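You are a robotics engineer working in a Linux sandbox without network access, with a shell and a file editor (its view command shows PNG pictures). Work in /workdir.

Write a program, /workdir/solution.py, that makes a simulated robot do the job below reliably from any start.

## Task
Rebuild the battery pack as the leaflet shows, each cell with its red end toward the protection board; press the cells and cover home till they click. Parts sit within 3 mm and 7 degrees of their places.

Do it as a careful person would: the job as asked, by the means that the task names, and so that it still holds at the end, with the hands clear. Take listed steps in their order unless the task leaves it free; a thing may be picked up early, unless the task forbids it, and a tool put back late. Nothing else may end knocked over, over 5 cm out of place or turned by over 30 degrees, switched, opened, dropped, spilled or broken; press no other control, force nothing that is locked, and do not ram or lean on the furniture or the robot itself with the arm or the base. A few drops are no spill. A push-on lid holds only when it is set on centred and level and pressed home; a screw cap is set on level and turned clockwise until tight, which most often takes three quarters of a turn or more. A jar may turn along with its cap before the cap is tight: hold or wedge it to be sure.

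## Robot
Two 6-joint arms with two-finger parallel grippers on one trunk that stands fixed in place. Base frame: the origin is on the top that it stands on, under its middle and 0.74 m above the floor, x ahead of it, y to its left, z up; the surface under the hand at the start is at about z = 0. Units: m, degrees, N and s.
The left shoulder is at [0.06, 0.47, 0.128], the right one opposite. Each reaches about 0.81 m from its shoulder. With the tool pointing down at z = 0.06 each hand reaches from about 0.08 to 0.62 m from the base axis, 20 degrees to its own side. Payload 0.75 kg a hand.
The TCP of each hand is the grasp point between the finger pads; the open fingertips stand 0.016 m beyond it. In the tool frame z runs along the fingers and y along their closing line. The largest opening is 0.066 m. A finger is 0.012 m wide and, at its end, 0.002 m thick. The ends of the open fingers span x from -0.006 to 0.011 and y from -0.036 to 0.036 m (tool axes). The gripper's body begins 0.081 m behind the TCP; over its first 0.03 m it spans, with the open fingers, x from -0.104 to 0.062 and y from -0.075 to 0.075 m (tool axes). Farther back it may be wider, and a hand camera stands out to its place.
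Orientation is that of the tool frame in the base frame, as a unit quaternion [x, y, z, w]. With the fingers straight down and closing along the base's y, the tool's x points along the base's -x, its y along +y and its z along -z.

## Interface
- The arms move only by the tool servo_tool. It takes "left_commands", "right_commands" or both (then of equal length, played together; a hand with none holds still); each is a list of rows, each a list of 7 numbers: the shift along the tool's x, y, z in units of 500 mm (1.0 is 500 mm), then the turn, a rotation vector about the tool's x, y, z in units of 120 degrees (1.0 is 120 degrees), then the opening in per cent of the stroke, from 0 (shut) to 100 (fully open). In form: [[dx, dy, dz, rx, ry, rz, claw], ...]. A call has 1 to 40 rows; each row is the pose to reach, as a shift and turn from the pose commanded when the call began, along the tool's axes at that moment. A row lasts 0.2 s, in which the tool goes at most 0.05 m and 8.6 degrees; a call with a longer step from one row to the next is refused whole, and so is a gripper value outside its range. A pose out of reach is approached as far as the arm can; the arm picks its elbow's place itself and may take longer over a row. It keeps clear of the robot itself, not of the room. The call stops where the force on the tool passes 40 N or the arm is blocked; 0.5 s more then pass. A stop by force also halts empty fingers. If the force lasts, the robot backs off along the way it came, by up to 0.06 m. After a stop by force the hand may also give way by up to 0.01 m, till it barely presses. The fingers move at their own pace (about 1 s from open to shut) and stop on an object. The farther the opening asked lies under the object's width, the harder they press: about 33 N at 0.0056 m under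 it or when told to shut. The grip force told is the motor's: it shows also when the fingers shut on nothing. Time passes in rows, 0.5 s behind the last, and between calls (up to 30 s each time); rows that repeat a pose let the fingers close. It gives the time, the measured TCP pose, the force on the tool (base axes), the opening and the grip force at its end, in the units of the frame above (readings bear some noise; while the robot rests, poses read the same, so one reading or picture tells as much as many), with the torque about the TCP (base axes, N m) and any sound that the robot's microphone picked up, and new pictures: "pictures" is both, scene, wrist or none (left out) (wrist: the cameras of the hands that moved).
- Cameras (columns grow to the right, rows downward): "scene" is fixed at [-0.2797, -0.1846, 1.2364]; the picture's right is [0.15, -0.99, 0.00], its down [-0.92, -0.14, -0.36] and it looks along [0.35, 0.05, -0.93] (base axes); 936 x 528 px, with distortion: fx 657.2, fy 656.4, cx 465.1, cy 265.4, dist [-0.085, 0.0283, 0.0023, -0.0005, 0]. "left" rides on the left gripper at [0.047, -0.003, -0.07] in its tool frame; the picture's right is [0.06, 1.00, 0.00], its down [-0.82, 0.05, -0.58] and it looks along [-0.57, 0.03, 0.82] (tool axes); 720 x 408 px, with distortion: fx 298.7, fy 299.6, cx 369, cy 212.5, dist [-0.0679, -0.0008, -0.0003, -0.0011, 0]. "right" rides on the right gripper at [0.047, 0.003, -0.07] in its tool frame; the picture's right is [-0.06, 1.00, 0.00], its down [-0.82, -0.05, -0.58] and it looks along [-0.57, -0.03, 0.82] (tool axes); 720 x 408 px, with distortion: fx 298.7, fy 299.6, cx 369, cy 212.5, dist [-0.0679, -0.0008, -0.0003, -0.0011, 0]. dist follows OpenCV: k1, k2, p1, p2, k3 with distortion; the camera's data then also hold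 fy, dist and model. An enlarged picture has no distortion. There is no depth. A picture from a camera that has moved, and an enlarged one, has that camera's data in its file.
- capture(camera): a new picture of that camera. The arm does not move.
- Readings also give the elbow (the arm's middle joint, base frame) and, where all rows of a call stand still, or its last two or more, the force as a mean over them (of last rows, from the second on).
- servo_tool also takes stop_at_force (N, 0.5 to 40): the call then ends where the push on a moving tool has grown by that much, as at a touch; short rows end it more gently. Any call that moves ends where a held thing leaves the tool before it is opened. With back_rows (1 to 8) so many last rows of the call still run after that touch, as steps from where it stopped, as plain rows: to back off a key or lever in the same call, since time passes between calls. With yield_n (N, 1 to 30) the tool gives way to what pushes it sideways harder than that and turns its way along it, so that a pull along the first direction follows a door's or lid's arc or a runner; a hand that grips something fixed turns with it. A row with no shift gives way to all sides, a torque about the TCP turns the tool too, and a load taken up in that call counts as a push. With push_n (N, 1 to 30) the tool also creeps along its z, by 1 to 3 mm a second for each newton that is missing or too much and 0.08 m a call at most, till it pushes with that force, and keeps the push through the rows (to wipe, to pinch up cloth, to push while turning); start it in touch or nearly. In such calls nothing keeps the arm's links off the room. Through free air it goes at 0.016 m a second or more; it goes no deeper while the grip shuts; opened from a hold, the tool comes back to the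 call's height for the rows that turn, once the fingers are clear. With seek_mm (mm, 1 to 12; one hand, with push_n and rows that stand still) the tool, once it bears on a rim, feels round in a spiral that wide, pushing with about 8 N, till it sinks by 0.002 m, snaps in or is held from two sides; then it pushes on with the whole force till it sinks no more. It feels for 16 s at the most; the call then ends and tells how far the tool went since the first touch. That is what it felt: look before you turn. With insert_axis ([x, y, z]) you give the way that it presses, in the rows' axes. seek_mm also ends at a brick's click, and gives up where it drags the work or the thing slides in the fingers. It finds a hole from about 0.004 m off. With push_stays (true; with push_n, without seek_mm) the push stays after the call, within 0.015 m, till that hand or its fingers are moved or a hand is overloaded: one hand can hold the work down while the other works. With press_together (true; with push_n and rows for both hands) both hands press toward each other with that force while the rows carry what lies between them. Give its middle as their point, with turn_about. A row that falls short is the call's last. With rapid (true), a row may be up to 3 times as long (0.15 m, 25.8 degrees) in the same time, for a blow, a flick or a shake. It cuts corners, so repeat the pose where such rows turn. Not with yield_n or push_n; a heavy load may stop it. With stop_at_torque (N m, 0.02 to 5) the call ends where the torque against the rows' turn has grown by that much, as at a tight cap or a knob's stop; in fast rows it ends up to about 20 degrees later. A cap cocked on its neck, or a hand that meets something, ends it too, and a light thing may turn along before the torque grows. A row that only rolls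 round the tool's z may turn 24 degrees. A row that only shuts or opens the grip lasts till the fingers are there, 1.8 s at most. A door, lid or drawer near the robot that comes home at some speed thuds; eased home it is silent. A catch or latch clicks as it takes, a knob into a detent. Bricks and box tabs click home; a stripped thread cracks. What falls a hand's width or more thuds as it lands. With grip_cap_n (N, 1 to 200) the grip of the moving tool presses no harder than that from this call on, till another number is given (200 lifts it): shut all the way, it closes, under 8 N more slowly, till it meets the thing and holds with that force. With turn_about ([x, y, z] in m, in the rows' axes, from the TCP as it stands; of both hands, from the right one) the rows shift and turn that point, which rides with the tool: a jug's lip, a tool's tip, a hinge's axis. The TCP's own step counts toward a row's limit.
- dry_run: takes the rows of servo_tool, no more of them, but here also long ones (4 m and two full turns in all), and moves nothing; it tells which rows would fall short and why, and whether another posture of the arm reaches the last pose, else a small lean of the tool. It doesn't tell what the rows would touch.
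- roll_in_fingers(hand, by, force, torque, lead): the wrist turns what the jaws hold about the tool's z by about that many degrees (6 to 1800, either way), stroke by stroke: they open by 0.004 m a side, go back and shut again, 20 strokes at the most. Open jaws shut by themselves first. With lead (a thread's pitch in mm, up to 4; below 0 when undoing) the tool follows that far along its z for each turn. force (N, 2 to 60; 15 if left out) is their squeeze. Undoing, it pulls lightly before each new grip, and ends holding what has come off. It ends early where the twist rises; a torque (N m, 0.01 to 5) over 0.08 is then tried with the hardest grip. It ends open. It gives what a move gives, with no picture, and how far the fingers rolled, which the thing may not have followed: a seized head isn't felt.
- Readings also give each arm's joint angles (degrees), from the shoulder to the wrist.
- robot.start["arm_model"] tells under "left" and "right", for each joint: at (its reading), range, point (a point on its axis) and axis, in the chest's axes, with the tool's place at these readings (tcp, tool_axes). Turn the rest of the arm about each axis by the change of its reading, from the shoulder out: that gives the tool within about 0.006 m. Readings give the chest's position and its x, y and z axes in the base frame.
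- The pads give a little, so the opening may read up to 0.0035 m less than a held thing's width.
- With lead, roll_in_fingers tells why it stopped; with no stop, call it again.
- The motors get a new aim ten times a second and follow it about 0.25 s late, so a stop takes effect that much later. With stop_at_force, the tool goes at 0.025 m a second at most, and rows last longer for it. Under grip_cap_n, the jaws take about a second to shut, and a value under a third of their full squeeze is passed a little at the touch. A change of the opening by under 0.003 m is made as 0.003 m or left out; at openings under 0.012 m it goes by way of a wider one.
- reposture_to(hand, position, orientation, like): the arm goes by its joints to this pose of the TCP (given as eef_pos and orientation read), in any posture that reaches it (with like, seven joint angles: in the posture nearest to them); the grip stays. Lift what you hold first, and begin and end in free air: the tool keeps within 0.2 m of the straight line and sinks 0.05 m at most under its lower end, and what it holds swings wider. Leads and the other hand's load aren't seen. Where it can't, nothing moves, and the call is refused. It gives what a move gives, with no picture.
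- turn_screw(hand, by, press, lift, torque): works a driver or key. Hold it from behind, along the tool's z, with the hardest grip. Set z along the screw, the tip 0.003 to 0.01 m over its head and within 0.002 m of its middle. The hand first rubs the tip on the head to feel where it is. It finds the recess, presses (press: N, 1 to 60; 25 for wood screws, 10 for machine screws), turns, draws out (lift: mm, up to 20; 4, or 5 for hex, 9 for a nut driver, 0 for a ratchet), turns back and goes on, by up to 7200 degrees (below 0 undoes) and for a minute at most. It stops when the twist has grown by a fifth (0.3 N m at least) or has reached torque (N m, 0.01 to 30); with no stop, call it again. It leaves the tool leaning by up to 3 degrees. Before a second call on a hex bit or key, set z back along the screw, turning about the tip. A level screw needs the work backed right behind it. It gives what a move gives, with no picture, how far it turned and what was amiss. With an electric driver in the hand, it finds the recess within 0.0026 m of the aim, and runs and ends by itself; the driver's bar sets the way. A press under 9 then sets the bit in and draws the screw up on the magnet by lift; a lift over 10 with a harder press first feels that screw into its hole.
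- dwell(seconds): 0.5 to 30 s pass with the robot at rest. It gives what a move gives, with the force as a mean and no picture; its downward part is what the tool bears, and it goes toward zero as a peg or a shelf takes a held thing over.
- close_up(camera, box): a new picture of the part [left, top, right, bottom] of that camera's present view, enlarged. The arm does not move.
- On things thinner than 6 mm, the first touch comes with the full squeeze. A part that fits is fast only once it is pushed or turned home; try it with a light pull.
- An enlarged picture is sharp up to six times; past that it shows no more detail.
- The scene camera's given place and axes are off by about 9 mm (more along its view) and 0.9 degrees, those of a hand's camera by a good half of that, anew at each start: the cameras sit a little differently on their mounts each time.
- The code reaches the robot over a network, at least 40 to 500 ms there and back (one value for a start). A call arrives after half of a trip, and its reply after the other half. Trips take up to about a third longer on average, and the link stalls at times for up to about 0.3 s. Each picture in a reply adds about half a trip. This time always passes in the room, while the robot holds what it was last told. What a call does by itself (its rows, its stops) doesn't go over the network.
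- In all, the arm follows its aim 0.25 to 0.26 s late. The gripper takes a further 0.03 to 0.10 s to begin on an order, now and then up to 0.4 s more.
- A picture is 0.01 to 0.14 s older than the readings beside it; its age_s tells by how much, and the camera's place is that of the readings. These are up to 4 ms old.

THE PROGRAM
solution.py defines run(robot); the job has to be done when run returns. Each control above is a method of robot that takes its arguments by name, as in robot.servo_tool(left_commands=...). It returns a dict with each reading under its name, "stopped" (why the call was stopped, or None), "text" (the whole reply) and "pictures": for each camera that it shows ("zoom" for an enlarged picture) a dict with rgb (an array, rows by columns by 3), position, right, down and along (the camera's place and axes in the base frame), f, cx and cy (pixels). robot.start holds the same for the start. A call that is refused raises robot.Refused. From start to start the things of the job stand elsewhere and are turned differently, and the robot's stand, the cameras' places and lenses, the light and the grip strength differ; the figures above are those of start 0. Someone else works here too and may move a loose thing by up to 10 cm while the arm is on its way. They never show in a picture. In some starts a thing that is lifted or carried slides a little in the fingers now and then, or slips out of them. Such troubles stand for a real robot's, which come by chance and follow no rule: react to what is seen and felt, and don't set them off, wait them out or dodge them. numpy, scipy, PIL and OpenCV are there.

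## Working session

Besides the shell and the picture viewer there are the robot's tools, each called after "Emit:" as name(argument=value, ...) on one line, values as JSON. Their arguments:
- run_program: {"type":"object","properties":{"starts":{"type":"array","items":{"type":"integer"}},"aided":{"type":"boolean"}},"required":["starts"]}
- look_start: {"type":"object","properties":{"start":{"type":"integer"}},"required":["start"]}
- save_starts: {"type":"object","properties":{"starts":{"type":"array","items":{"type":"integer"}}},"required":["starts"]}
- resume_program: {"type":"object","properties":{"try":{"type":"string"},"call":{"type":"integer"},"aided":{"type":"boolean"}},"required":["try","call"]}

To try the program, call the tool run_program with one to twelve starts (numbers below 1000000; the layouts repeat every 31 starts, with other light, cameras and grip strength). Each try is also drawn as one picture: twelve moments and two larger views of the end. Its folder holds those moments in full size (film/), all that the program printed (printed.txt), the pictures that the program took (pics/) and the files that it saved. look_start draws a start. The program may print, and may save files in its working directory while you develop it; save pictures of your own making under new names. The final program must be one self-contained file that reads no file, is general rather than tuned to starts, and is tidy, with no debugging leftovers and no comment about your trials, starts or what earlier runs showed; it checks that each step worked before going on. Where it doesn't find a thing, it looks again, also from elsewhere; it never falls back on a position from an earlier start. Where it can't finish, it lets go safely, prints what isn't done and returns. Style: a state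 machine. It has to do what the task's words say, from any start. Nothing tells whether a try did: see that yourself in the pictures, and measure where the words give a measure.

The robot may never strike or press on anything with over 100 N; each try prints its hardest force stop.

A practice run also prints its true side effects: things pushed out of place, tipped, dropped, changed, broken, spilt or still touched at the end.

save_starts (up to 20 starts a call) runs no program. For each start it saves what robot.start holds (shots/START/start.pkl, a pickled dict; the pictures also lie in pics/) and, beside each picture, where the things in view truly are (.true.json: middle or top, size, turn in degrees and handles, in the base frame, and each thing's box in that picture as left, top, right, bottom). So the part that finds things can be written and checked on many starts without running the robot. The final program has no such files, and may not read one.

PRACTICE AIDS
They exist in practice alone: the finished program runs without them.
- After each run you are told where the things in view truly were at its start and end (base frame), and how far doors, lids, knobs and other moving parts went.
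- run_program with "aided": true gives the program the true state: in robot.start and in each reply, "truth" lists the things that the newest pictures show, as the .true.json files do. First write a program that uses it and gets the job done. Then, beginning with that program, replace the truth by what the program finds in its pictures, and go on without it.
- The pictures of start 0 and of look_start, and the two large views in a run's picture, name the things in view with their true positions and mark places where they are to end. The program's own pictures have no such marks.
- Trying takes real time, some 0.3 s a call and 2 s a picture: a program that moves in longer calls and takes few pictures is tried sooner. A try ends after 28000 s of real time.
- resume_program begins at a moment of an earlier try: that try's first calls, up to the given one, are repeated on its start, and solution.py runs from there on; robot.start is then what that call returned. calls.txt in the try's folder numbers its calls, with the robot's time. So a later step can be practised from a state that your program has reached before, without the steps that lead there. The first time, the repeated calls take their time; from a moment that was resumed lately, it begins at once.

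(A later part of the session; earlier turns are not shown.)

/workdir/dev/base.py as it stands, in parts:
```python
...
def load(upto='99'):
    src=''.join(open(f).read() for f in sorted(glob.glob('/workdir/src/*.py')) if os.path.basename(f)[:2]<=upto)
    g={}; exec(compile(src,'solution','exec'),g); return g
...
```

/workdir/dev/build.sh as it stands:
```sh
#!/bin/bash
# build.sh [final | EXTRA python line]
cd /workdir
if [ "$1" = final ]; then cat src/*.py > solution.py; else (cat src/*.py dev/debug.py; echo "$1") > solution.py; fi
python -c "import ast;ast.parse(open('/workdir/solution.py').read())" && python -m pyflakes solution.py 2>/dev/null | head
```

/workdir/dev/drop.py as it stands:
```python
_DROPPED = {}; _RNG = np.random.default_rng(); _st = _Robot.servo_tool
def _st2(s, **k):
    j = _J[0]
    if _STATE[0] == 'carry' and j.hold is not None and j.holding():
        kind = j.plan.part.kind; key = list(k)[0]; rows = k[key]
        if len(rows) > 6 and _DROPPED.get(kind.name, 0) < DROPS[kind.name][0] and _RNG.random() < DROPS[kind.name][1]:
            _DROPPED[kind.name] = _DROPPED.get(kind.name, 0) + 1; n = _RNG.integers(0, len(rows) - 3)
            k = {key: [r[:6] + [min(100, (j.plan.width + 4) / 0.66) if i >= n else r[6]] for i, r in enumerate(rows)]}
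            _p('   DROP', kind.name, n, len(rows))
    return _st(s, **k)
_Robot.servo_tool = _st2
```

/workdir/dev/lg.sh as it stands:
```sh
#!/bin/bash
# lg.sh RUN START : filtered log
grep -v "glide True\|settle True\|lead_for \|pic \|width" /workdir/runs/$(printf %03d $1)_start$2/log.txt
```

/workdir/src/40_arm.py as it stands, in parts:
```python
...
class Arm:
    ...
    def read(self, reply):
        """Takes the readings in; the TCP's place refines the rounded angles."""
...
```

```bash
cd /workdir/dev && ./lg.sh 46 640053 | cut -c1-230 | grep -v "fit_shell\|fit_fingertips\|settle False" | head -120
```

```text
> begin call 0
   find_shell (238.9 -43.8 14.4|y-90.2 p-0.1 r0.3) 0.71/800(e0.72/308) 0.33/763(e0.05/295) 0.40/852(e0.25/315)
> survey call 4
   find_fixture (-3.7 150.0 -1.0|y-0.1 p-0.0 r-0.1) 0.89/419(e0.76/192)
   find_fixture (-373.5 103.1 -0.1|y0.1 p-0.0 r0.0) 0.42/194(e0.36/100)
   find_shell (1.1 -1.0 1.5|y-0.1 p0.2 r-0.0) 0.71/852(e0.75/325) 0.34/812(e0.05/314) 0.44/909(e0.27/333)
   loose ce(-181.0 75.9 13.9|y0.4 p-0.2 r0.0) ce(-115.5 -128.0 9.1|y100.8 p0.1 r0.0) ce(39.7 -189.4 9.0|y149.8 p0.0 r0.0) ce(173.0 -80.2 14.1|y15.6 p-0.1 r0.0) ce(-181.0 0.9 13.9|y179.7 p-0.0 r0.0) ce(-10.0 -159.9 9.1|y-156.1 p-0.
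> calibrate call 6
   x [ 3.8  6.1  0.1 -0.  -0.   0.1 -0.4 -0.5  0.4  0.5 -0.4 -1.9 -0.   2.9  6.1  0.3  0.  -0.1  0.   0.   0.   0.   0.   0.   0.   0.   0.   0.   0.   0. ] res 1.22
> calibrate call 23
   x [ 4.9  5.1  0.3  0.  -0.   0.2 -0.2 -0.4  0.3  0.5 -0.4 -1.6  0.   2.9  6.1  0.2 -0.  -0.1  1.6  0.8 -0.4 -3.6 -1.5  0.1 -1.6 -5.5 -2.   0.1  0.  -0. ] res 1.95
> search call 42
   loose ce(-181.0 75.9 13.9|y0.4 p-0.2 r0.0) ce(-115.5 -128.0 9.1|y100.8 p0.1 r0.0) ce(39.7 -189.4 9.0|y149.8 p0.0 r0.0) ce(173.0 -80.2 14.1|y15.6 p-0.1 r0.0) ce(-181.0 0.9 13.9|y179.7 p-0.0 r0.0) ce(-10.0 -159.9 9.1|y-156.1 p-0.
> choose call 42
   plan protection board right 0.02 (261.8 -67.3 -0.0|y80.9 p-0.1 r-0.0) (261.8 -67.3 9.0|t0) try 1 twist 0
> approach call 42
   refine_part (262.0 -66.3 0.0|y80.5 p-0.2 r0.1) 1.00/343(e1.00/110)
   plan right 0.11 (262.0 -66.3 9.0|t0)
> grasp call 47
      grip True 0 7.80 (263.1 -65.8 8.6|t0)
> carry call 54
   refine_held (3.5 0.1 24.4|y179.7 p-1.9 r-0.3) 0.93/163(e0.87/86)
> lay call 57
> back_off call 65
> carry call 66
   refine_held (3.6 0.0 24.0|y179.6 p-2.7 r0.1) 0.93/164(e0.87/86)
> lay call 69
      grip True 16.00 16.00 (103.3 2.4 27.4|t2)
> check call 75
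   find_seated True protection board (103.9 0.6 18.1|y-90.5 p0.2 r0.0) 0.87/519(e0.98/168)
> choose call 78
   plan cell 2 of the far row left 0.69 (-181.0 0.9 13.9|y179.7 p-0.0 r0.0) (-181.0 0.9 6.9|t0) try 1 twist 0
> approach call 78
   refine_part (-178.5 0.9 14.1|y179.9 p-1.6 r0.0) 0.90/237(e0.72/74)
   plan left 0.89 (-178.3 0.9 7.1|t2)
> grasp call 83
      grip True 0 16.80 (-178.6 0.4 7.0|t1)
> carry call 90
   refine_held (3.3 0.1 7.7|y0.0 p-1.6 r0.0) 0.97/166(e0.96/79)
> lay call 94
      grip True 25.00 25.00 (-14.3 13.4 20.4|t2)
> press call 102
   ! call 108 left None ['heard: snap'] [ 0.  -1.2 13.5]
> choose call 111
   plan cell 3 of the far row left 0.69 (-181.0 75.9 13.9|y0.4 p-0.2 r0.0) (-181.0 75.9 6.9|t0) try 1 twist 0
> approach call 111
   refine_part (-179.0 76.0 14.1|y-0.0 p0.2 r0.0) 0.87/238(e0.66/76)
   plan left 0.86 (-179.0 76.0 7.1|t0)
> grasp call 115
      grip True 0 16.80 (-177.3 75.6 5.8|t0)
> carry call 124
   refine_held (3.9 -0.1 8.3|y-179.4 p-1.2 r0.0) 0.98/154(e0.99/73)
> lay call 127
      grip True 25.00 25.00 (-79.8 12.4 20.3|t1)
> press call 138
   ! call 144 left None ['heard: snap'] [-1.6 -3.8 16.7]
> choose call 147
   plan cell 1 of the far row right 2.04 (173.0 -80.2 14.1|y15.6 p-0.1 r0.0) (180.0 -78.3 9.1|t8) try 1 twist 0
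> approach call 147
   refine_part (174.0 -80.8 14.7|y9.5 p2.0 r-0.1) 0.98/291(e0.99/82)
   plan right 2.43 (181.4 -79.6 10.1|t6)
> grasp call 152
      grip True 0 17.20 (181.4 -80.5 10.0|t6)
> carry call 157
   refine_held (10.7 -0.1 11.2|y179.2 p-4.7 r0.1) 0.99/208(e1.00/80)
> lay call 160
      grip True 25.00 25.00 (60.7 17.3 25.3|t5)
> press call 170
   ! call 176 right None ['heard: snap'] [-0.1 -2.6 15.2]
> choose call 179
   plan cell 3 of the near row left 2.91 (-115.5 -128.0 9.1|y100.8 p0.1 r0.0) (-115.1 -129.9 2.4|t16) try 1 twist 0
> approach call 179
   refine_part None 0.00/233(e0.00/72) 0.00/275(e0.00/84) 0.00/212(e0.00/64) 0.00/234(e0.00/63) 0.00/238(e0.00/76)
   plan left 2.91 (-115.1 -129.9 2.4|t16)
> look_around call 185
   loose ce(39.7 -189.4 9.0|y149.8 p0.0 r0.0) ce(-10.0 -159.9 9.1|y-156.1 p-0.1 r0.0) co(19.0 89.1 4.2|y-0.5 p0.5 r-0.4)
> survey call 187
   find_shell (1.0 -0.8 1.3|y-0.1 p0.2 r-0.0) 0.73/947(e0.78/366) 0.31/1020(e0.08/384) 0.31/898(e0.07/355)
   loose ce(39.7 -189.4 9.0|y149.9 p0.0 r0.0) ce(-9.9 -159.9 9.1|y-156.2 p-0.1 r0.0) ce(-151.2 -275.3 9.0|y39.1 p-0.1 r0.0) co(19.0 89.1 4.2|y-0.5 p0.5 r-0.4)
> search call 190
   loose ce(39.7 -189.4 9.0|y149.9 p0.0 r0.0) ce(-9.9 -159.9 9.1|y-156.2 p-0.1 r0.0) ce(-151.2 -275.3 9.0|y39.1 p-0.1 r0.0) co(19.0 89.1 4.2|y-0.5 p0.5 r-0.4)
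> choose call 190
   plan cell 2 of the near row left 7.08 (-9.9 -159.9 9.1|y-156.2 p-0.1 r0.0) (-9.1 -161.7 5.6|t30) try 1 twist 0
> approach call 190
   refine_part (-10.9 -160.8 10.5|y-155.0 p0.4 r0.0) 0.97/233(e0.96/78)
   plan left 6.78 (-9.8 -163.1 6.1|t30)
> grasp call 194
      grip True 0 16.80 (-10.5 -160.8 7.1|t30)
> carry call 204
   refine_held (3.3 0.0 12.1|y-0.6 p0.6 r0.0) 0.93/168(e0.99/77)
> lay call 208
      grip True 25.00 25.00 (-14.1 -16.5 23.3|t0)
> press call 221
   ! call 228 left None ['heard: snap'] [-1.   2.2 12.8]
> choose call 231
   plan cell 1 of the near row right 9.12 (39.7 -189.4 9.0|y149.9 p0.0 r0.0) (38.8 -190.9 6.6|t36) try 1 twist 0
> approach call 231
   refine_part (39.7 -189.3 9.1|y149.1 p0.5 r0.0) 0.95/246(e0.93/74)
   plan right 9.19 (38.8 -190.8 6.7|t36)
> grasp call 237
      grip True 0 17.20 (39.0 -189.1 6.4|t36)
> carry call 245
   refine_held (3.8 0.1 14.2|y179.1 p-0.2 r0.0) 0.96/187(e0.96/81)
> lay call 249
      grip True 25.00 25.00 (57.2 -15.3 29.2|t0)
> press call 258
   ! call 266 right None ['heard: snap'] [ 1.6 -1.5 14.3]
> choose call 269
   plan cell 3 of the near row right inf (-151.2 -275.3 9.0|y39.1 p-0.1 r0.0) (-145.0 -275.8 5.9|t63) try 2 twist 0
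> reconsider call 269
> choose call 269
   plan cell 3 of the near row right inf (-151.2 -275.3 9.0|y39.1 p-0.1 r0.0) (-145.0 -275.8 5.9|t63) try 3 twist 0
> reconsider call 269
> choose call 269
   plan cell 3 of the near row right inf (-151.2 -275.3 9.0|y39.1 p-0.1 r0.0) (-145.0 -275.8 5.9|t63) try 4 twist 0
> reconsider call 269
> choose call 269
   plan cell 3 of the near row right inf (-151.2 -275.3 9.0|y39.1 p-0.1 r0.0) (-145.0 -275.8 5.9|t63) try 5 twist 0
> reconsider call 269
> choose call 269
```

```bash
cd /workdir && cat src/30_kin.py | head -60; python - <<'EOF'
import pickle,glob
f=sorted(glob.glob('/workdir/shots/*/start.pkl'))[0]
s=pickle.load(open(f,'rb'))
for j in s['arm_model']['left']['joints'] if 'joints' in s['arm_model']['left'] else [s['arm_model']['left']]: print(j)
EOF
```

```text
# ---------------------------------------------------------------- arm kinematics

MOVING = [0, 1, 3, 4, 5, 6]
WAIST_LIMIT = 76.4  # beyond it the arm would meet the robot's body
ELBOW_LIMIT = 18.0  # below it the arm is stretched
MARGINS = np.array([0.7, 3, 4, 5, 2.5, 4])  # degrees that each joint is to keep from its ends


def spin(axis, angles):
    """Rotation matrices about one axis, for any array of angles in radians."""
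    cross = np.cross(np.eye(3), axis)
    angles = np.asarray(angles)[..., None, None]
    return np.eye(3) + np.sin(angles) * cross + (1 - np.cos(angles)) * (cross @ cross)


def apply(matrices, vectors):
    return np.einsum("...ij,...j->...i", matrices, vectors)


def angle_about(axis, u, v):
    return np.arctan2(np.cross(u, v) @ axis, (u * v).sum(-1) - (u @ axis) * (v @ axis))


class Chain:
    """The six joints of an arm, as the robot's model tells them. Angles in degrees, places in the base frame."""

    def __init__(self, model, start):
        chest = pose(np.array(start["chest position"]) * 1000, squared(np.array(start["chest axes"], float).T))
        self.zero = np.array(model["at"], float)[MOVING]
        self.limits = np.array(model["range"], float)[MOVING]
        self.limits[0], self.limits[2, 0] = (-WAIST_LIMIT, WAIST_LIMIT), ELBOW_LIMIT
        self.points = move(chest, np.array(model["point"])[MOVING] * 1000)
        self.axes = np.array([chest[:3, :3] @ unit(model["axis"][k]) for k in MOVING])
        self.tool = chest @ pose(np.array(model["tcp"]) * 1000, squared(np.array(model["tool_axes"], float).T))

    def at(self, q):
        """The tool's poses for any array of joint angles."""
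        angles = np.radians(q - self.zero)
        T = np.tile(self.tool, angles.shape[:-1] + (1, 1))
        for k in reversed(range(6)):
            T[..., :3, 3] -= self.points[k]
            T[..., :3, :] = spin(self.axes[k], angles[..., k]) @ T[..., :3, :]
            T[..., :3, 3] += self.points[k]
        return T

    def jacobian(self, q):
        """The tool's shift (mm) and turn (radians) per degree of each joint."""
        here, *there = self.at(q + np.vstack([np.zeros(6), 0.1 * np.eye(6)]))
        return 10 * np.array([np.r_[T[:3, 3] - here[:3, 3], rotvec(T[:3, :3] @ here[:3, :3].T)] for T in there]).T

    def solve(self, T):
        """Joint angles for any array of tool poses, whatever their limits; not a number where out of reach."""
        a, (_, shoulder, elbow, _, wrist, _) = self.axes, self.points
        whole = T @ inv(self.tool)
        aim = apply(whole[..., :3, :3], wrist) + whole[..., :3, 3] - shoulder
        upper, lower = elbow - shoulder, wrist - elbow
        waist = angle_about(a[0], upper + lower, aim)
        aim = apply(spin(a[0], -waist), aim)
        cosine = ((aim ** 2).sum(-1) - upper @ upper - lower @ lower) / (2 * np.sqrt((upper @ upper) * (lower @ lower)))
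        bent = angle_about(a[2], upper, lower)
{'at': [63.21, 33.67, 0.0, 43.1, 0.09, 104.61, 62.65], 'range': [[-175.0, 175.0], [-104.0, 70.0], [0.0, 0.0], [2.0, 178.0], [-175.0, 175.0], [-105.0, 126.0], [-175.0, 175.0]], 'point': [[0.06, 0.47, -0.048], [0.06, 0.47, 0.0], [0.06, 0.47, 0.0], [0.1573, 0.2773, 0.2167], [0.2451, 0.1035, 0.2624], [0.289, 0.0166, 0.2853], [0.2877, 0.0188, 0.1806]], 'axis': [[0.0, 0.0, -1.0], [0.8927, 0.4507, 0.0], [0.0, 0.0, 0.0], [0.8927, 0.4507, 0.0], [-0.4388, 0.869, -0.2288], [0.8928, 0.4504, -0.0015], [0.0122, -0.0209, 0.9997]], 'slides': [False, False, False, False, False, False, False], 'tcp': [0.2866, 0.0208, 0.0856], 'tool_axes': [[-0.9999, 0.0092, 0.0116], [0.0095, 0.9997, 0.0208], [-0.0114, 0.0209, -0.9997]]}
```

```bash
cd /workdir; cat dev/reach.py; cat runs/047*/printed.txt | head -60
```

```text
def run(robot):
    for side in ('left','right'):
        arm = Arm(robot, side)
        arm.chain.limits[0] = (-170, 170)
        arm.glide(pose((270, -arm.sign*480, 250), DOWN), pace=25)
        s = -arm.sign
        for x, y, z in ((120,102,60),(60,150,60),(0,150,60),(-43,102,60),(-43,102,200),(-100,150,60),(-150,200,60),(-200,300,60),(-250,470,100),(60,250,150),(60,100,300),(100,100,300),(140,100,300)):
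            T = pose((x, s*y, z), DOWN)
            q = arm.chain.solve(T)
            six = unstep(inv(arm.chain.at(arm.aim)) @ T)
            r = robot.dry_run(**{f'{side}_commands': [[*map(float, six*ROW_UNITS), 100]]})
            print(side, (x,y,z), 'waist %.0f' % q[0], r['text'][:330].replace('\n',' '))
        break
left (120, 102, 60) waist 81 left hand would fall short: row 1 (row 1: the arm would meet the robot's body; short by 0.05 m and 0.0 degrees; no clear posture reaches the last pose from here; it does with the tool turned by [-11.0, 11.0, 0.0] degrees about the base axes)
left (60, 150, 60) waist 90 left hand would fall short: row 1 (row 1: the arm would meet the robot's body; short by 0.116 m and 0.0 degrees; no clear posture reaches the last pose from here; it does with the tool turned by [-21.0, 21.0, 0.0] degrees about the base axes)
left (0, 150, 60) waist 101 left hand would fall short: row 1 (row 1: the arm would meet the robot's body; short by 0.185 m and 0.0 degrees; no clear posture reaches the last pose from here)
left (-43, 102, 60) waist 106 left hand would fall short: row 1 (row 1: the arm would meet the robot's body; short by 0.252 m and 0.0 degrees; no clear posture reaches the last pose from here)
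left (-43, 102, 200) waist 106 left hand would fall short: row 1 (row 1: the arm would meet the robot's body; short by 0.238 m and 0.0 degrees; no clear posture reaches the last pose from here)
left (-100, 150, 60) waist 117 left hand would fall short: row 1 (row 1: the arm would meet the robot's body; short by 0.283 m and 0.0 degrees; no clear posture reaches the last pose from here)
left (-150, 200, 60) waist 128 left hand would fall short: row 1 (row 1: the arm would meet the robot's body; short by 0.308 m and 0.0 degrees; no clear posture reaches the last pose from here)
left (-200, 300, 60) waist 147 left hand would fall short: row 1 (row 1: the arm would meet the robot's body; short by 0.319 m and 0.0 degrees; no clear posture reaches the last pose from here)
left (-250, 470, 100) waist -180 left hand would fall short: row 1 (row 1: the arm would meet the robot's body; short by 0.337 m and 0.0 degrees; no clear posture reaches the last pose from here)
left (60, 250, 150) waist 90 left hand would fall short: row 1 (row 1: the arm would meet the robot's body; short by 0.067 m and 0.0 degrees; no clear posture reaches the last pose from here; it does with the tool turned by [-21.0, 21.0, 0.0] degrees about the base axes)
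left (60, 100, 300) waist 90 left hand would fall short: row 1 (row 1: the arm would meet the robot's body; short by 0.135 m and 0.0 degrees; no clear posture reaches the last pose from here; it does with the tool turned by [0.0, 30.0, 0.0] degrees about the base axes)
left (100, 100, 300) waist 84 left hand would fall short: row 1 (row 1: the arm would meet the robot's body; short by 0.084 m and 0.0 degrees; no clear posture reaches the last pose from here; it does with the tool turned by [0.0, 15.0, 0.0] degrees about the base axes)
left (140, 100, 300) waist 78 left hand would fall short: row 1 (row 1: the arm would meet the robot's body; short by 0.021 m and 0.0 degrees; no clear posture reaches the last pose from here; it does with the tool turned by [-15.0, 0.0, 0.0] degrees about the base axes)
```

```bash
cd /workdir/dev && ./build.sh "$(cat drop.py)
DROPS={'cell':(2,0.35),'protection board':(1,0.5),'cover':(1,0.9)}"; python -c "
for l in (15,29,6,30,4,25,27,11,0,28,1,2,3,5,7): print(l, 640088+l, (640088+l)%31)"
```

```text
15 640103 15
29 640117 29
6 640094 6
30 640118 30
4 640092 4
25 640113 25
27 640115 27
11 640099 11
0 640088 0
28 640116 28
1 640089 1
2 640090 2
3 640091 3
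5 640093 5
7 640095 7
```

Emit:
run_program(starts=[640089,640090,640091,640093,640095,640103,640117,640092], aided=true)

```text
start 640089: the program ran to its end; ended at 1399 s after 676 calls; force stops 0; side effects: none; picture: runs/049_start640089/film.png
truly, at the start (base frame, m): green protection board middle [0.249, -0.189, 0.013], turned 32.0 degrees; green cell middle [0.251, 0.165, 0.014], turned 93.0 degrees; green cell middle [0.204, 0.133, 0.009], turned -90.0 degrees; green cell middle [0.237, -0.007, 0.014], turned 56.0 degrees; green cell middle [0.251, -0.1, 0.015], turned 90.0 degrees; green cell middle [0.333, 0.23, 0.015], turned 90.0 degrees; green cell middle [0.425, 0.165, 0.014], turned 170.0 degrees; battery cover middle [0.421, 0.03, 0.014], turned -90.0 degrees; battery shell middle [0.333, 0.05, 0.019], turned -90.0 degrees; beige kit board middle [0.333, 0.05, 0.006], turned -90.0 degrees; battery leaflet middle [0.578, 0.05, 0.133], turned -90.0 degrees; grey tray middle [0.438, 0.425, 0.02], turned -90.0 degrees; yellow cloth middle [0.446, 0.447, 0.023], its own corners [[0.467, 0.335, 0.005], [0.477, 0.449, 0.005], [0.367, 0.522, 0.005], [0.501, 0.414, 0.005]], 21% lying open
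truly, at the end (base frame, m): green protection board middle [0.333, -0.054, 0.028], turned -90.0 degrees; green cell middle [0.348, 0.132, 0.026], turned -91.0 degrees; green cell middle [0.318, 0.063, 0.026], turned -90.0 degrees; green cell middle [0.318, -0.006, 0.026], turned -90.0 degrees; green cell middle [0.348, -0.006, 0.026], turned -90.0 degrees; green cell middle [0.348, 0.063, 0.026], turned -90.0 degrees; green cell middle [0.318, 0.132, 0.026], turned -90.0 degrees; battery cover middle [0.394, 0.036, 0.02], turned -90.0 degrees; yellow cloth middle [0.446, 0.447, 0.023], its own corners [[0.467, 0.335, 0.005], [0.477, 0.449, 0.005], [0.367, 0.522, 0.005], [0.501, 0.414, 0.005]], 21% lying open; grey tray middle [0.438, 0.425, 0.02], turned -90.0 degrees
Stopped because a part was not found. Not done: cover.
be su ca ca se ch re su se ch ch su se ch re su se ch ch ch re su se ch ch su se ch re su se ch ch ch pr ch pr ch pr ch pr ch pr ch ch re su se ch pr ch in ch ta re su se ch ch su se ch su se ch fi  117 pics 676 calls

start 640090: the program ran to its end; ended at 1161 s after 543 calls; force stops 0; side effects: none; picture: runs/049_start640090/film.png
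truly, at the start (base frame, m): green protection board middle [0.296, -0.235, 0.01], turned 77.0 degrees; green cell middle [0.17, 0.124, 0.014], turned -123.0 degrees; green cell middle [0.181, -0.034, 0.014], turned 136.0 degrees; green cell middle [0.187, -0.092, 0.014], turned -4.0 degrees; green cell middle [0.201, -0.15, 0.015], turned 90.0 degrees; green cell middle [0.283, 0.18, 0.015], turned 90.0 degrees; green cell middle [0.358, 0.18, 0.015], turned -90.0 degrees; battery cover middle [0.383, -0.081, 0.014], turned -92.0 degrees; battery shell middle [0.283, 0.0, 0.019], turned -90.0 degrees; battery leaflet middle [0.528, 0.0, 0.133], turned -90.0 degrees; beige kit board middle [0.283, 0.0, 0.006], turned -90.0 degrees; grey tray middle [0.388, 0.375, 0.02], turned -90.0 degrees; yellow cloth middle [0.396, 0.396, 0.023], its own corners [[0.417, 0.285, 0.005], [0.427, 0.399, 0.005], [0.317, 0.472, 0.005], [0.451, 0.364, 0.005]], 21% lying open
truly, at the end (base frame, m): green protection board middle [0.284, -0.104, 0.028], turned 90.0 degrees; green cell middle [0.298, 0.082, 0.026], turned -90.0 degrees; green cell middle [0.268, 0.082, 0.026], turned -90.0 degrees; battery cover middle [0.283, 0.0, 0.029], turned -90.0 degrees; yellow cloth middle [0.396, 0.396, 0.023], its own corners [[0.417, 0.285, 0.005], [0.427, 0.399, 0.005], [0.317, 0.472, 0.005], [0.451, 0.364, 0.005]], 21% lying open; grey tray middle [0.388, 0.375, 0.02], turned -90.0 degrees
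The pack is assembled.
be su ca ca se ch ch ch re su se ch ch su se ch pr ch pr ch pr ch pr ch re su se ch ch su se ch lo ch pr ch pr ch in ch ta re su se ch ch su se ch ta lo ch ta pr ch fi  82 pics 543 calls

start 640091: the program ran to its end; ended at 1422 s after 751 calls; force stops 0; side effects: none; picture: runs/049_start640091/film.png
truly, at the start (base frame, m): green protection board middle [0.199, -0.337, 0.01], turned 104.0 degrees; green cell middle [0.241, 0.038, 0.014], turned 25.0 degrees; green cell middle [0.225, -0.036, 0.014], turned -54.0 degrees; green cell middle [0.129, -0.151, 0.009], turned -121.0 degrees; green cell middle [0.261, -0.274, 0.017], turned -148.0 degrees; green cell middle [0.311, 0.129, 0.009], turned 180.0 degrees; green cell middle [0.437, 0.069, 0.014], turned -64.0 degrees; battery cover middle [0.421, -0.12, 0.014], turned -90.0 degrees; battery shell middle [0.333, -0.1, 0.019], turned -90.0 degrees; beige kit board middle [0.333, -0.1, 0.006], turned -90.0 degrees; battery leaflet middle [0.578, -0.1, 0.133], turned -90.0 degrees; grey tray middle [0.438, 0.275, 0.02], turned -90.0 degrees; yellow cloth middle [0.446, 0.297, 0.023], its own corners [[0.467, 0.185, 0.005], [0.477, 0.299, 0.005], [0.367, 0.372, 0.005], [0.501, 0.264, 0.005]], 21% lying open
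truly, at the end (base frame, m): green protection board middle [0.333, -0.203, 0.028], turned 90.0 degrees; green cell middle [0.318, -0.087, 0.026], turned -89.0 degrees; green cell middle [0.348, -0.087, 0.026], turned -90.0 degrees; green cell middle [0.318, -0.156, 0.026], turned -89.0 degrees; green cell middle [0.348, -0.156, 0.026], turned -90.0 degrees; green cell middle [0.348, -0.018, 0.026], turned -90.0 degrees; green cell middle [0.318, -0.018, 0.026], turned -90.0 degrees; battery cover middle [0.373, -0.107, 0.029], turned -91.0 degrees; yellow cloth middle [0.446, 0.297, 0.023], its own corners [[0.467, 0.185, 0.005], [0.477, 0.299, 0.005], [0.367, 0.372, 0.005], [0.501, 0.264, 0.005]], 21% lying open; grey tray middle [0.438, 0.275, 0.02], turned -90.0 degrees; battery leaflet middle [0.578, -0.1, 0.133], turned -90.0 degrees; battery shell middle [0.333, -0.1, 0.019], turned -90.0 degrees; beige kit board middle [0.333, -0.1, 0.006], turned -90.0 degrees
ay(aims)))
  File "solution.py", line 1904, in _st2
    return _st(s, **k)
  File "solution.py", line 1824, in servo_tool
    if _N[0] > globals().get('MAX_CALLS', 750): raise RuntimeError('dev cap')
                                                ^^^^^^^^^^^^^^^^^^^^^^^^^^^^^
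RuntimeError: dev cap

be su ca ca se ch re su se ch ch su se ch re ch ch ch pr ch pr ch pr ch pr ch pr ch re su se ch ch su se ch pr ch in ch ta re su se ch ch su se ch su  141 pics 752 calls

start 640093: the program ran to its end; ended at 770 s after 428 calls; force stops 0; side effects: none; picture: runs/049_start640093/film.png
truly, at the start (base frame, m): green protection board middle [0.235, -0.303, 0.01], turned 136.0 degrees; green cell middle [0.151, 0.1, 0.015], turned -90.0 degrees; green cell middle [0.151, 0.0, 0.015], turned 90.0 degrees; green cell middle [0.117, -0.086, 0.014], turned -80.0 degrees; green cell middle [0.135, -0.186, 0.014], turned -25.0 degrees; green cell middle [0.233, 0.13, 0.015], turned 90.0 degrees; green cell middle [0.326, 0.132, 0.014], turned -141.0 degrees; battery cover middle [0.321, -0.07, 0.014], turned -90.0 degrees; battery shell middle [0.233, -0.05, 0.019], turned -90.0 degrees; beige kit board middle [0.233, -0.05, 0.006], turned -90.0 degrees; battery leaflet middle [0.479, -0.055, 0.133], turned -87.0 degrees; grey tray middle [0.338, 0.325, 0.02], turned -90.0 degrees; yellow cloth middle [0.346, 0.346, 0.023], its own corners [[0.367, 0.235, 0.005], [0.377, 0.349, 0.005], [0.267, 0.422, 0.005], [0.401, 0.314, 0.005]], 21% lying open
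truly, at the end (base frame, m): green protection board middle [0.234, -0.154, 0.028], turned 90.0 degrees; green cell middle [0.248, -0.037, 0.026], turned -90.0 degrees; green cell middle [0.248, 0.032, 0.026], turned -90.0 degrees; battery cover middle [0.233, -0.05, 0.029], turned -90.0 degrees; yellow cloth middle [0.346, 0.346, 0.023], its own corners [[0.367, 0.235, 0.005], [0.377, 0.349, 0.005], [0.267, 0.422, 0.005], [0.401, 0.314, 0.005]], 21% lying open; grey tray middle [0.338, 0.325, 0.02], turned -90.0 degrees
The pack is assembled.
be su ca ca se ch ch ch re su se ch ch su se ch pr ch re su se ch ch su se ch pr ch pr ch pr ch pr ch re su se ch re su se ch pr ch in ch ch ch ta re su se ch ch su se ch ta pr ch fi  59 pics 428 calls

start 640095: the program ran to its end; ended at 1270 s after 654 calls; force stops 0; side effects: none; picture: runs/049_start640095/film.png
truly, at the start (base frame, m): green protection board middle [0.285, -0.326, 0.01], turned 91.0 degrees; green cell middle [0.201, 0.1, 0.015], turned -90.0 degrees; green cell middle [0.153, 0.017, 0.009], turned -89.0 degrees; green cell middle [0.18, -0.109, 0.014], turned 85.0 degrees; green cell middle [0.226, -0.202, 0.014], turned 156.0 degrees; green cell middle [0.265, 0.144, 0.014], turned 113.0 degrees; green cell middle [0.415, 0.155, 0.009], turned 103.0 degrees; battery cover middle [0.383, -0.049, 0.014], turned -93.0 degrees; battery shell middle [0.283, -0.05, 0.019], turned -90.0 degrees; battery leaflet middle [0.528, -0.05, 0.133], turned -90.0 degrees; beige kit board middle [0.283, -0.05, 0.006], turned -90.0 degrees; grey tray middle [0.388, 0.325, 0.02], turned -90.0 degrees; yellow cloth middle [0.396, 0.347, 0.023], its own corners [[0.417, 0.235, 0.005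], [0.427, 0.349, 0.005], [0.317, 0.422, 0.005], [0.451, 0.314, 0.005]], 21% lying open
truly, at the end (base frame, m): green protection board middle [0.283, -0.154, 0.028], turned 91.0 degrees; green cell middle [0.298, 0.032, 0.026], turned -90.0 degrees; green cell middle [0.268, -0.106, 0.026], turned -90.0 degrees; green cell middle [0.298, -0.037, 0.026], turned -90.0 degrees; green cell middle [0.298, -0.106, 0.026], turned -90.0 degrees; green cell middle [0.268, 0.032, 0.026], turned -90.0 degrees; green cell middle [0.268, -0.037, 0.026], turned -90.0 degrees; battery cover middle [0.349, -0.046, 0.019], turned -91.0 degrees; yellow cloth middle [0.396, 0.35, 0.023], its own corners [[0.416, 0.238, 0.005], [0.427, 0.352, 0.005], [0.316, 0.425, 0.005], [0.452, 0.317, 0.005]], 22% lying open; grey tray middle [0.387, 0.329, 0.02], turned -90.0 degrees
Stopped because a part was not found. Not done: cover.
be su ca ca se ch re su se ch ch su se ch ch ch pr ch re su se ch pr ch pr ch re su se ch ch su se ch re su se ch ch su se ch pr ch pr ch pr ch in ch ch ch ta re su se ch ch su se ch su se ch fi  116 pics 654 calls

start 640103: the program ran to its end; ended at 1210 s after 650 calls; force stops 0; side effects: none; picture: runs/049_start640103/film.png
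truly, at the start (base frame, m): green protection board middle [0.102, -0.186, 0.01], turned -78.0 degrees; green cell middle [0.097, 0.216, 0.016], turned 52.0 degrees; green cell middle [0.049, 0.14, 0.009], turned -94.0 degrees; green cell middle [0.068, 0.068, 0.015], turned 12.0 degrees; green cell middle [0.102, -0.114, 0.015], turned 81.0 degrees; green cell middle [0.216, 0.241, 0.014], turned 86.0 degrees; green cell middle [0.283, 0.264, 0.014], turned 175.0 degrees; battery cover middle [0.271, 0.03, 0.014], turned -90.0 degrees; battery leaflet middle [0.428, 0.05, 0.133], turned -90.0 degrees; battery shell middle [0.183, 0.05, 0.019], turned -90.0 degrees; beige kit board middle [0.183, 0.05, 0.006], turned -90.0 degrees; grey tray middle [0.288, 0.425, 0.02], turned -90.0 degrees; yellow cloth middle [0.296, 0.447, 0.023], its own corners [[0.317, 0.335, 0.005], [0.327, 0.449, 0.005], [0.217, 0.522, 0.005], [0.351, 0.414, 0.005]], 21% lying open
truly, at the end (base frame, m): green protection board middle [0.182, -0.054, 0.028], turned -90.0 degrees; green cell middle [0.198, 0.063, 0.026], turned -91.0 degrees; green cell middle [0.168, 0.063, 0.026], turned -90.0 degrees; green cell middle [0.198, 0.132, 0.026], turned -89.0 degrees; green cell middle [0.168, -0.006, 0.026], turned -91.0 degrees; green cell middle [0.198, -0.006, 0.026], turned -90.0 degrees; green cell middle [0.168, 0.132, 0.026], turned -91.0 degrees; battery cover middle [0.239, 0.037, 0.025], turned -90.0 degrees; yellow cloth middle [0.296, 0.447, 0.023], its own corners [[0.317, 0.335, 0.005], [0.327, 0.449, 0.005], [0.217, 0.522, 0.005], [0.351, 0.414, 0.005]], 21% lying open; grey tray middle [0.288, 0.425, 0.02], turned -90.0 degrees
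Stopped because a part was not found. Not done: cover.
be su ca ca se ch ch ch pr ch lo ch pr ch pr ch re su se ch ch su se ch re su se ch ch su se ch pr ch pr ch pr ch in ch ta re su se ch ch su se ch su se ch su se ch fi  116 pics 650 calls

start 640117: the program ran to its end; ended at 818 s after 416 calls; force stops 0; side effects: none; picture: runs/049_start640117/film.png
truly, at the start (base frame, m): green protection board middle [0.049, -0.082, 0.013], turned -81.0 degrees; green cell middle [0.101, 0.25, 0.015], turned -90.0 degrees; green cell middle [0.101, 0.15, 0.015], turned 90.0 degrees; green cell middle [-0.004, 0.095, 0.009], turned 117.0 degrees; green cell middle [0.101, -0.05, 0.015], turned 90.0 degrees; green cell middle [0.183, 0.28, 0.015], turned 90.0 degrees; green cell middle [0.292, 0.289, 0.014], turned -91.0 degrees; battery cover middle [0.271, 0.08, 0.014], turned -90.0 degrees; yellow cloth middle [0.296, 0.496, 0.023], its own corners [[0.317, 0.385, 0.005], [0.327, 0.499, 0.005], [0.217, 0.572, 0.005], [0.351, 0.464, 0.005]], 21% lying open; grey tray middle [0.288, 0.475, 0.02], turned -90.0 degrees; battery leaflet middle [0.432, 0.063, 0.133], turned -88.0 degrees
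truly, at the end (base frame, m): green protection board middle [0.184, -0.004, 0.028], turned 90.0 degrees; green cell middle [0.198, 0.113, 0.026], turned -90.0 degrees; battery cover middle [0.183, 0.1, 0.029], turned -90.0 degrees; yellow cloth middle [0.296, 0.496, 0.023], its own corners [[0.317, 0.385, 0.005], [0.327, 0.499, 0.005], [0.217, 0.572, 0.005], [0.351, 0.464, 0.005]], 21% lying open; grey tray middle [0.288, 0.475, 0.02], turned -90.0 degrees
The pack is assembled.
be su ca ca se ch re su se ch ch ch pr ch re su se ch ch su se ch pr ch re su se ch ch ch pr ch pr ch pr ch pr ch in ch ta re su se ch ch su se ch ta pr ch fi  50 pics 416 calls

start 640092: the program ran to its end; ended at 944 s after 449 calls; force stops 0; side effects: none; picture: runs/049_start640092/film.png
truly, at the start (base frame, m): green protection board middle [0.197, -0.203, 0.013], turned 85.0 degrees; green cell middle [0.251, 0.15, 0.015], turned -90.0 degrees; green cell middle [0.184, -0.012, 0.012], turned 158.0 degrees; green cell middle [0.25, -0.014, 0.015], turned -86.0 degrees; green cell middle [0.251, -0.15, 0.015], turned 90.0 degrees; green cell middle [0.333, 0.18, 0.015], turned 90.0 degrees; green cell middle [0.391, 0.231, 0.009], turned 0.0 degrees; battery cover middle [0.421, -0.02, 0.014], turned -90.0 degrees; battery shell middle [0.333, 0.0, 0.019], turned -90.0 degrees; beige kit board middle [0.333, 0.0, 0.006], turned -90.0 degrees; battery leaflet middle [0.575, -0.014, 0.133], turned -92.0 degrees; grey tray middle [0.438, 0.375, 0.02], turned -90.0 degrees; yellow cloth middle [0.446, 0.396, 0.023], its own corners [[0.467, 0.285, 0.005], [0.477, 0.399, 0.005], [0.367, 0.472, 0.005], [0.501, 0.364, 0.005]], 21% lying open
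truly, at the end (base frame, m): green protection board middle [0.236, -0.154, 0.027], turned 90.0 degrees; green cell middle [0.251, 0.15, 0.015], turned -90.0 degrees; green cell middle [0.184, -0.012, 0.012], turned 158.0 degrees; green cell middle [0.25, -0.014, 0.015], turned -86.0 degrees; green cell middle [0.251, -0.15, 0.015], turned 90.0 degrees; green cell middle [0.333, 0.18, 0.015], turned 90.0 degrees; green cell middle [0.391, 0.231, 0.009], turned 0.0 degrees; battery cover middle [0.421, -0.02, 0.014], turned -90.0 degrees; yellow cloth middle [0.446, 0.396, 0.023], its own corners [[0.467, 0.285, 0.005], [0.477, 0.399, 0.005], [0.367, 0.472, 0.005], [0.501, 0.364, 0.005]], 21% lying open; grey tray middle [0.438, 0.375, 0.02], turned -90.0 degrees
Stopped because a part was not found. Not done: protection board, cell 1 of the far row, cell 2 of the far row, cell 3 of the far row, cell 1 of the near row, cell 2 of the near row, cell 3 of the near row, cover.
be su ca ca se ch re su se ch ch su se ch lo su se ch su se ch lo su se ch su se ch lo su se ch fi  114 pics 449 calls
```

```bash
cd /workdir/dev && cat > slip2.py <<'EOF'
import glob, re, collections
C = collections.Counter(); n = 0
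for f in sorted(glob.glob('/workdir/runs/0[2-9]*_start*/log.txt')):
    L = open(f).read().split('\n')
    if any('DROP' in l or 'HACK' in l for l in L): continue
    n += 1; state = ''; plan = None
    for i, l in enumerate(L):
        if l.startswith('> '): state = l.split()[1]
        if l.startswith('   plan ') and 'try' in l: plan = l.split()[1]
        if 'left the tool' in l and l.startswith('   ! call') and state in ('grasp', 'carry', 'lay', 'back_off', 'recover'):
            C[plan, state] += 1
            if plan != 'cell': print(f.split('/')[3], plan, state, L[i+1][:90])
print(n, C)
EOF
python slip2.py; cat ../src/60_sight.py
```

```text
029_start420009 cover grasp       glide False (22.0 89.2 57.8|t1) [1.4 0.5 2.5] [-0.4  0.2  0.4]
038_start420034 None grasp       glide False (-117.7 -128.9 25.1|t36) [ -6.  -25.7 -36.5] [-0.4  2.7  0.5]
039_start420016 None grasp       glide False (71.7 -231.3 16.6|t49) [  2.3 -31.7 -36.8] [-1.  -0.4 -0.6]
039_start420016 None grasp       glide False (63.9 -243.4 19.8|t48) [  3.  -30.9 -34. ] [1.2 0.6 0.3]
040_start420015 None grasp       glide False (22.6 -216.6 27.6|t49) [-15.3 -26.2 -25.1] [-0.8 -1.7  0.9]
040_start420016 None grasp       glide False (70.6 -197.8 22.4|t48) [  4.7 -32.2 -31.2] [0.8 4.  0. ]
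043_start530020 cover grasp       glide False (19.3 87.4 64.2|t1) [ 0.2 -1.7 -4. ] [-5.2 -7.9 -1.1]
046_start640041 cover back_off       glide False (-1.8 0.9 49.5|t1) [ -1.9   1.3 -11.9] [ 0.3 -1.2 -2.3]
129 Counter({('cell', 'grasp'): 24, ('cell', 'carry'): 9, (None, 'grasp'): 5, ('cover', 'grasp'): 2, ('cover', 'back_off'): 1})


# ---------------------------------------------------------------- recognising things

TABLE = ((-340, 400), (-330, 240))
# For each kind: the grain of the search in mm, its step in degrees, and how much of the outlines of its
# first two solids has to be found.
SEARCH = {CELLS: (2.0, 10, (0.5, 0.5)), COVERS: (4.0, 4, (0.65, 0.5)), PCBS: (1.5, 10, (0.65, 0.3))}
ON_SIDE = pose((0, 0, 9), turn(EX, -104.4))  # how the protection board may lie after a fall


def surround(T, solids, margin):
    """The corners of a box round a shape at a pose."""
    corners = np.vstack([solid.corners for solid in solids])
    return move(T, block(*np.c_[corners.min(0) - (margin, margin, 0), corners.max(0) + (margin, margin, 0)]).corners)


def area_corners(area):
    return block(*area, (0, 40)).corners


def toward(eye, T, height):
    """A pose, moved along the line of sight to another height."""
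    return pose((eye - T[:3, 3]) * (height - T[2, 3]) / (eye[2] - T[2, 3])) @ T


def convincing(fit, kind):
    return fit.whole(0.5, 16) and all(fit.good(least, 8, fit.owner == k) for k, least in enumerate(SEARCH[kind][2]))


def find_shell(view, camera, pack, area, facing):
    """The shell's pose in an area of the frame in which the camera is given, or None."""
    fits = [fit_outline(view, pack + [KIT_BOARD], inv(camera) @ T, [10, 10, 8, 0.7, 0.7, 4], [6, 4, 3, 2], spacing=3)
            for _, T in hunt(view, camera, JIG, area, 0, 3.0, facing + np.arange(-15, 16, 3), 3)]
    fits = [fit for fit in fits if fit.good(0.6, 40, fit.owner < len(pack))]
    return camera @ max(fits, key=lambda fit: fit.support).T if fits else None


def find_fixture(view, camera, solids, area, blinds=()):
    """The pose of a large thing that stands in an area of the table, or None."""
    T = inv(camera) @ pose((*np.mean(area, 1), 0))
    T = slide(view, solids, T, np.ptp(area, axis=1) / 2, np.arange(-9, 9.1, 1.5), pitch=3, blockers=blinds)
    fit = fit_outline(view, solids, T, [5, 5, 0.5, 0.1, 0.1, 2], [6, 4, 3], blinds, spacing=3)
    return camera @ fit.T if fit.good(0.38) else None


def find_parts(view, camera, kind, area, blinds=(), depth=1.0, fallen=False):
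    """The parts of a kind that a picture shows in an area, the surest first; their height is in doubt by 'depth'."""
    grain, angle, _ = SEARCH[kind]
    eye, found = camera[:3, 3], []
    for stance in [pose((0, 0, kind.rest))] + [ON_SIDE] * (fallen and kind is PCBS):
        height, attitude = stance[2, 3], pose(axes=stance[:3, :3])
        solids = [solid.at(attitude) for solid in kind.solids]
        for score, T in hunt(view, camera, solids[:2], area, height + 3, grain, np.arange(0, 360, angle), 12):
            T = inv(camera) @ toward(eye, T, height + floor(T[:3, 3]))
            fit = fit_outline(view, solids, T, [6, 6, depth, 0.5, depth, 6], [6, 4, 3, 2, 1.5], blinds, spacing=2)
            if convincing(fit, kind):
                found.append((score * fit.support ** 3, Part(kind, camera @ fit.T @ attitude)))
    return [part for _, part in sorted(found, key=lambda pair: -pair[0])]


def best_fit(fits):
    """The pose that the best of some fits gives, if it is good enough; no more are made after a very good one."""
    best = None
    for fit in fits:
        if fit.whole(best.support if best else 0.6):
            best = fit
        if fit.whole(0.75):
            break
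    return best and best.T


def refine_part(view, camera, part, blinds):
    """A part's pose from a close picture, or None if it isn't near where it was thought to be.
    It may lie higher or lower, and lean on something; against dark things only the cover's label shows."""
    kind, level = part.kind, raised(flattened(part.T), part.T[2, 3])
    doubt = [6, 6, 6, 0.5 if kind.round else 6, 6, 6]
    slopes = [turn(EY, side * 9) for side in SIDES] + [turn(EX, side * 18) for side in SIDES if not kind.round]
    guesses = [(None, lifts) for lifts in ((-4, 0, 4), (8, 12, 16, 20), (-8, -12))]
    guesses += [(axes, (-4, 0, 4, 8)) for axes in slopes]

    def attempt(axes, lifts, solids):
        attitude = pose(axes=axes) @ inv(level) @ part.T
        leaning = [solid.at(attitude) for solid in solids]
        T = slide(view, leaning, inv(camera) @ level, (12, 12), (-8, -4, 0, 4, 8), lifts, 2, blinds)
        return fit_outline(view, solids, T @ attitude, doubt, [4, 3, 2, 1, 1, 0.7], blinds, spacing=3)

    looks = (COVER, COVER[1:]) if kind is COVERS else (kind.solids,)
    T = best_fit(attempt(*guess, solids) for guess in guesses for solids in looks)
    if T is None:
        return None
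    T, eye = camera @ T, camera[:3, 3]
    return toward(eye, T, max(T[2, 3], kind.rest + min(floor(T[:3, 3]), BOARD_TOP)))


def refine_held(view, arm, kind, held):
    """A held part's pose in the tool's frame, where it may have slid or swung between the fingers; or None."""
    blinds, doubt = arm.blinds(), [4, 2, 4, 0.5 if kind.round else 4, 3 if kind is PCBS else 6, 3]
    swung = [inv(arm.mount) @ pose(TIP, turn(EY, swing)) @ pose(-TIP) @ held for swing in (0, -12, 12, -25, 25)]
    starts = chain(swung[:1], (slide(view, kind.solids, T, (24, 2), (0,), (-8, -4, 0, 4), 2, blinds) for T in swung))
    T = best_fit(fit_outline(view, kind.solids, T, doubt, [3, 2, 1.5, 1, 0.7], blinds, spacing=3) for T in starts)
    return None if T is None else arm.mount @ T


def fit_shell(view, arm, solids, search, load=()):
    """The shell in a hand's picture, looked for up to 'search' mm from where the arm's readings put it."""
    camera, blinds = arm.camera(), arm.blinds() + list(load)
    ray = camera[:3, :3] @ (0, -0.4, 1)
    pivot = np.array([np.clip(camera[0, 3] + ray[0] * (15 - camera[2, 3]) / ray[2], -110, 110), 0, 15])
    if not search:
        return fit_outline(view, solids, inv(camera), [2] * 3 + [0.6] * 3, [3, 2, 1.5, 1, 1], blinds, pivot)
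    T = slide(view, solids, inv(camera), (search, search), (-4, 0, 4), np.linspace(-1, 1, 5) * min(search / 2, 16), 3.0,
              blinds, pivot)
    return fit_outline(view, solids, T, [15] * 3 + [5] * 3, [8, 8, 6, 4, 2, 1, 1], blinds, pivot, 5)


def fit_fingertips(views, arm):
    """The fingers in the camera's frame. They are what stays dark in all of some pictures."""
    solids, first = fingers(arm.width), views[0]
    view = View(np.max([view.rgb for view in views], 0), first.f, first.centre, first.told)
    starts = [slide(view, solids, pose((0, 0, depth)) @ inv(arm.told_mount), (13.5, 13.5), pitch=1.5, pivot=TIP)
              for depth in range(-24, 33, 4)]
    fits = [fit_outline(view, solids, T, [5] * 3 + [0.5] * 3, [3, 2, 1, 0.7], pivot=TIP, spacing=2) for T in starts]
    return max(fits, key=lambda fit: fit.support)


def find_seated(view, camera, seat, blinds):
    """The pose of a part that a picture shows in a seat, the right way round, or None."""
    fit = fit_outline(view, seat.kind.solids, inv(camera) @ seat.poses[0], [2] * 6, [2, 1.5, 1, 1], blinds, spacing=2)
    return camera @ fit.T if fit.whole(0.68) else None
```

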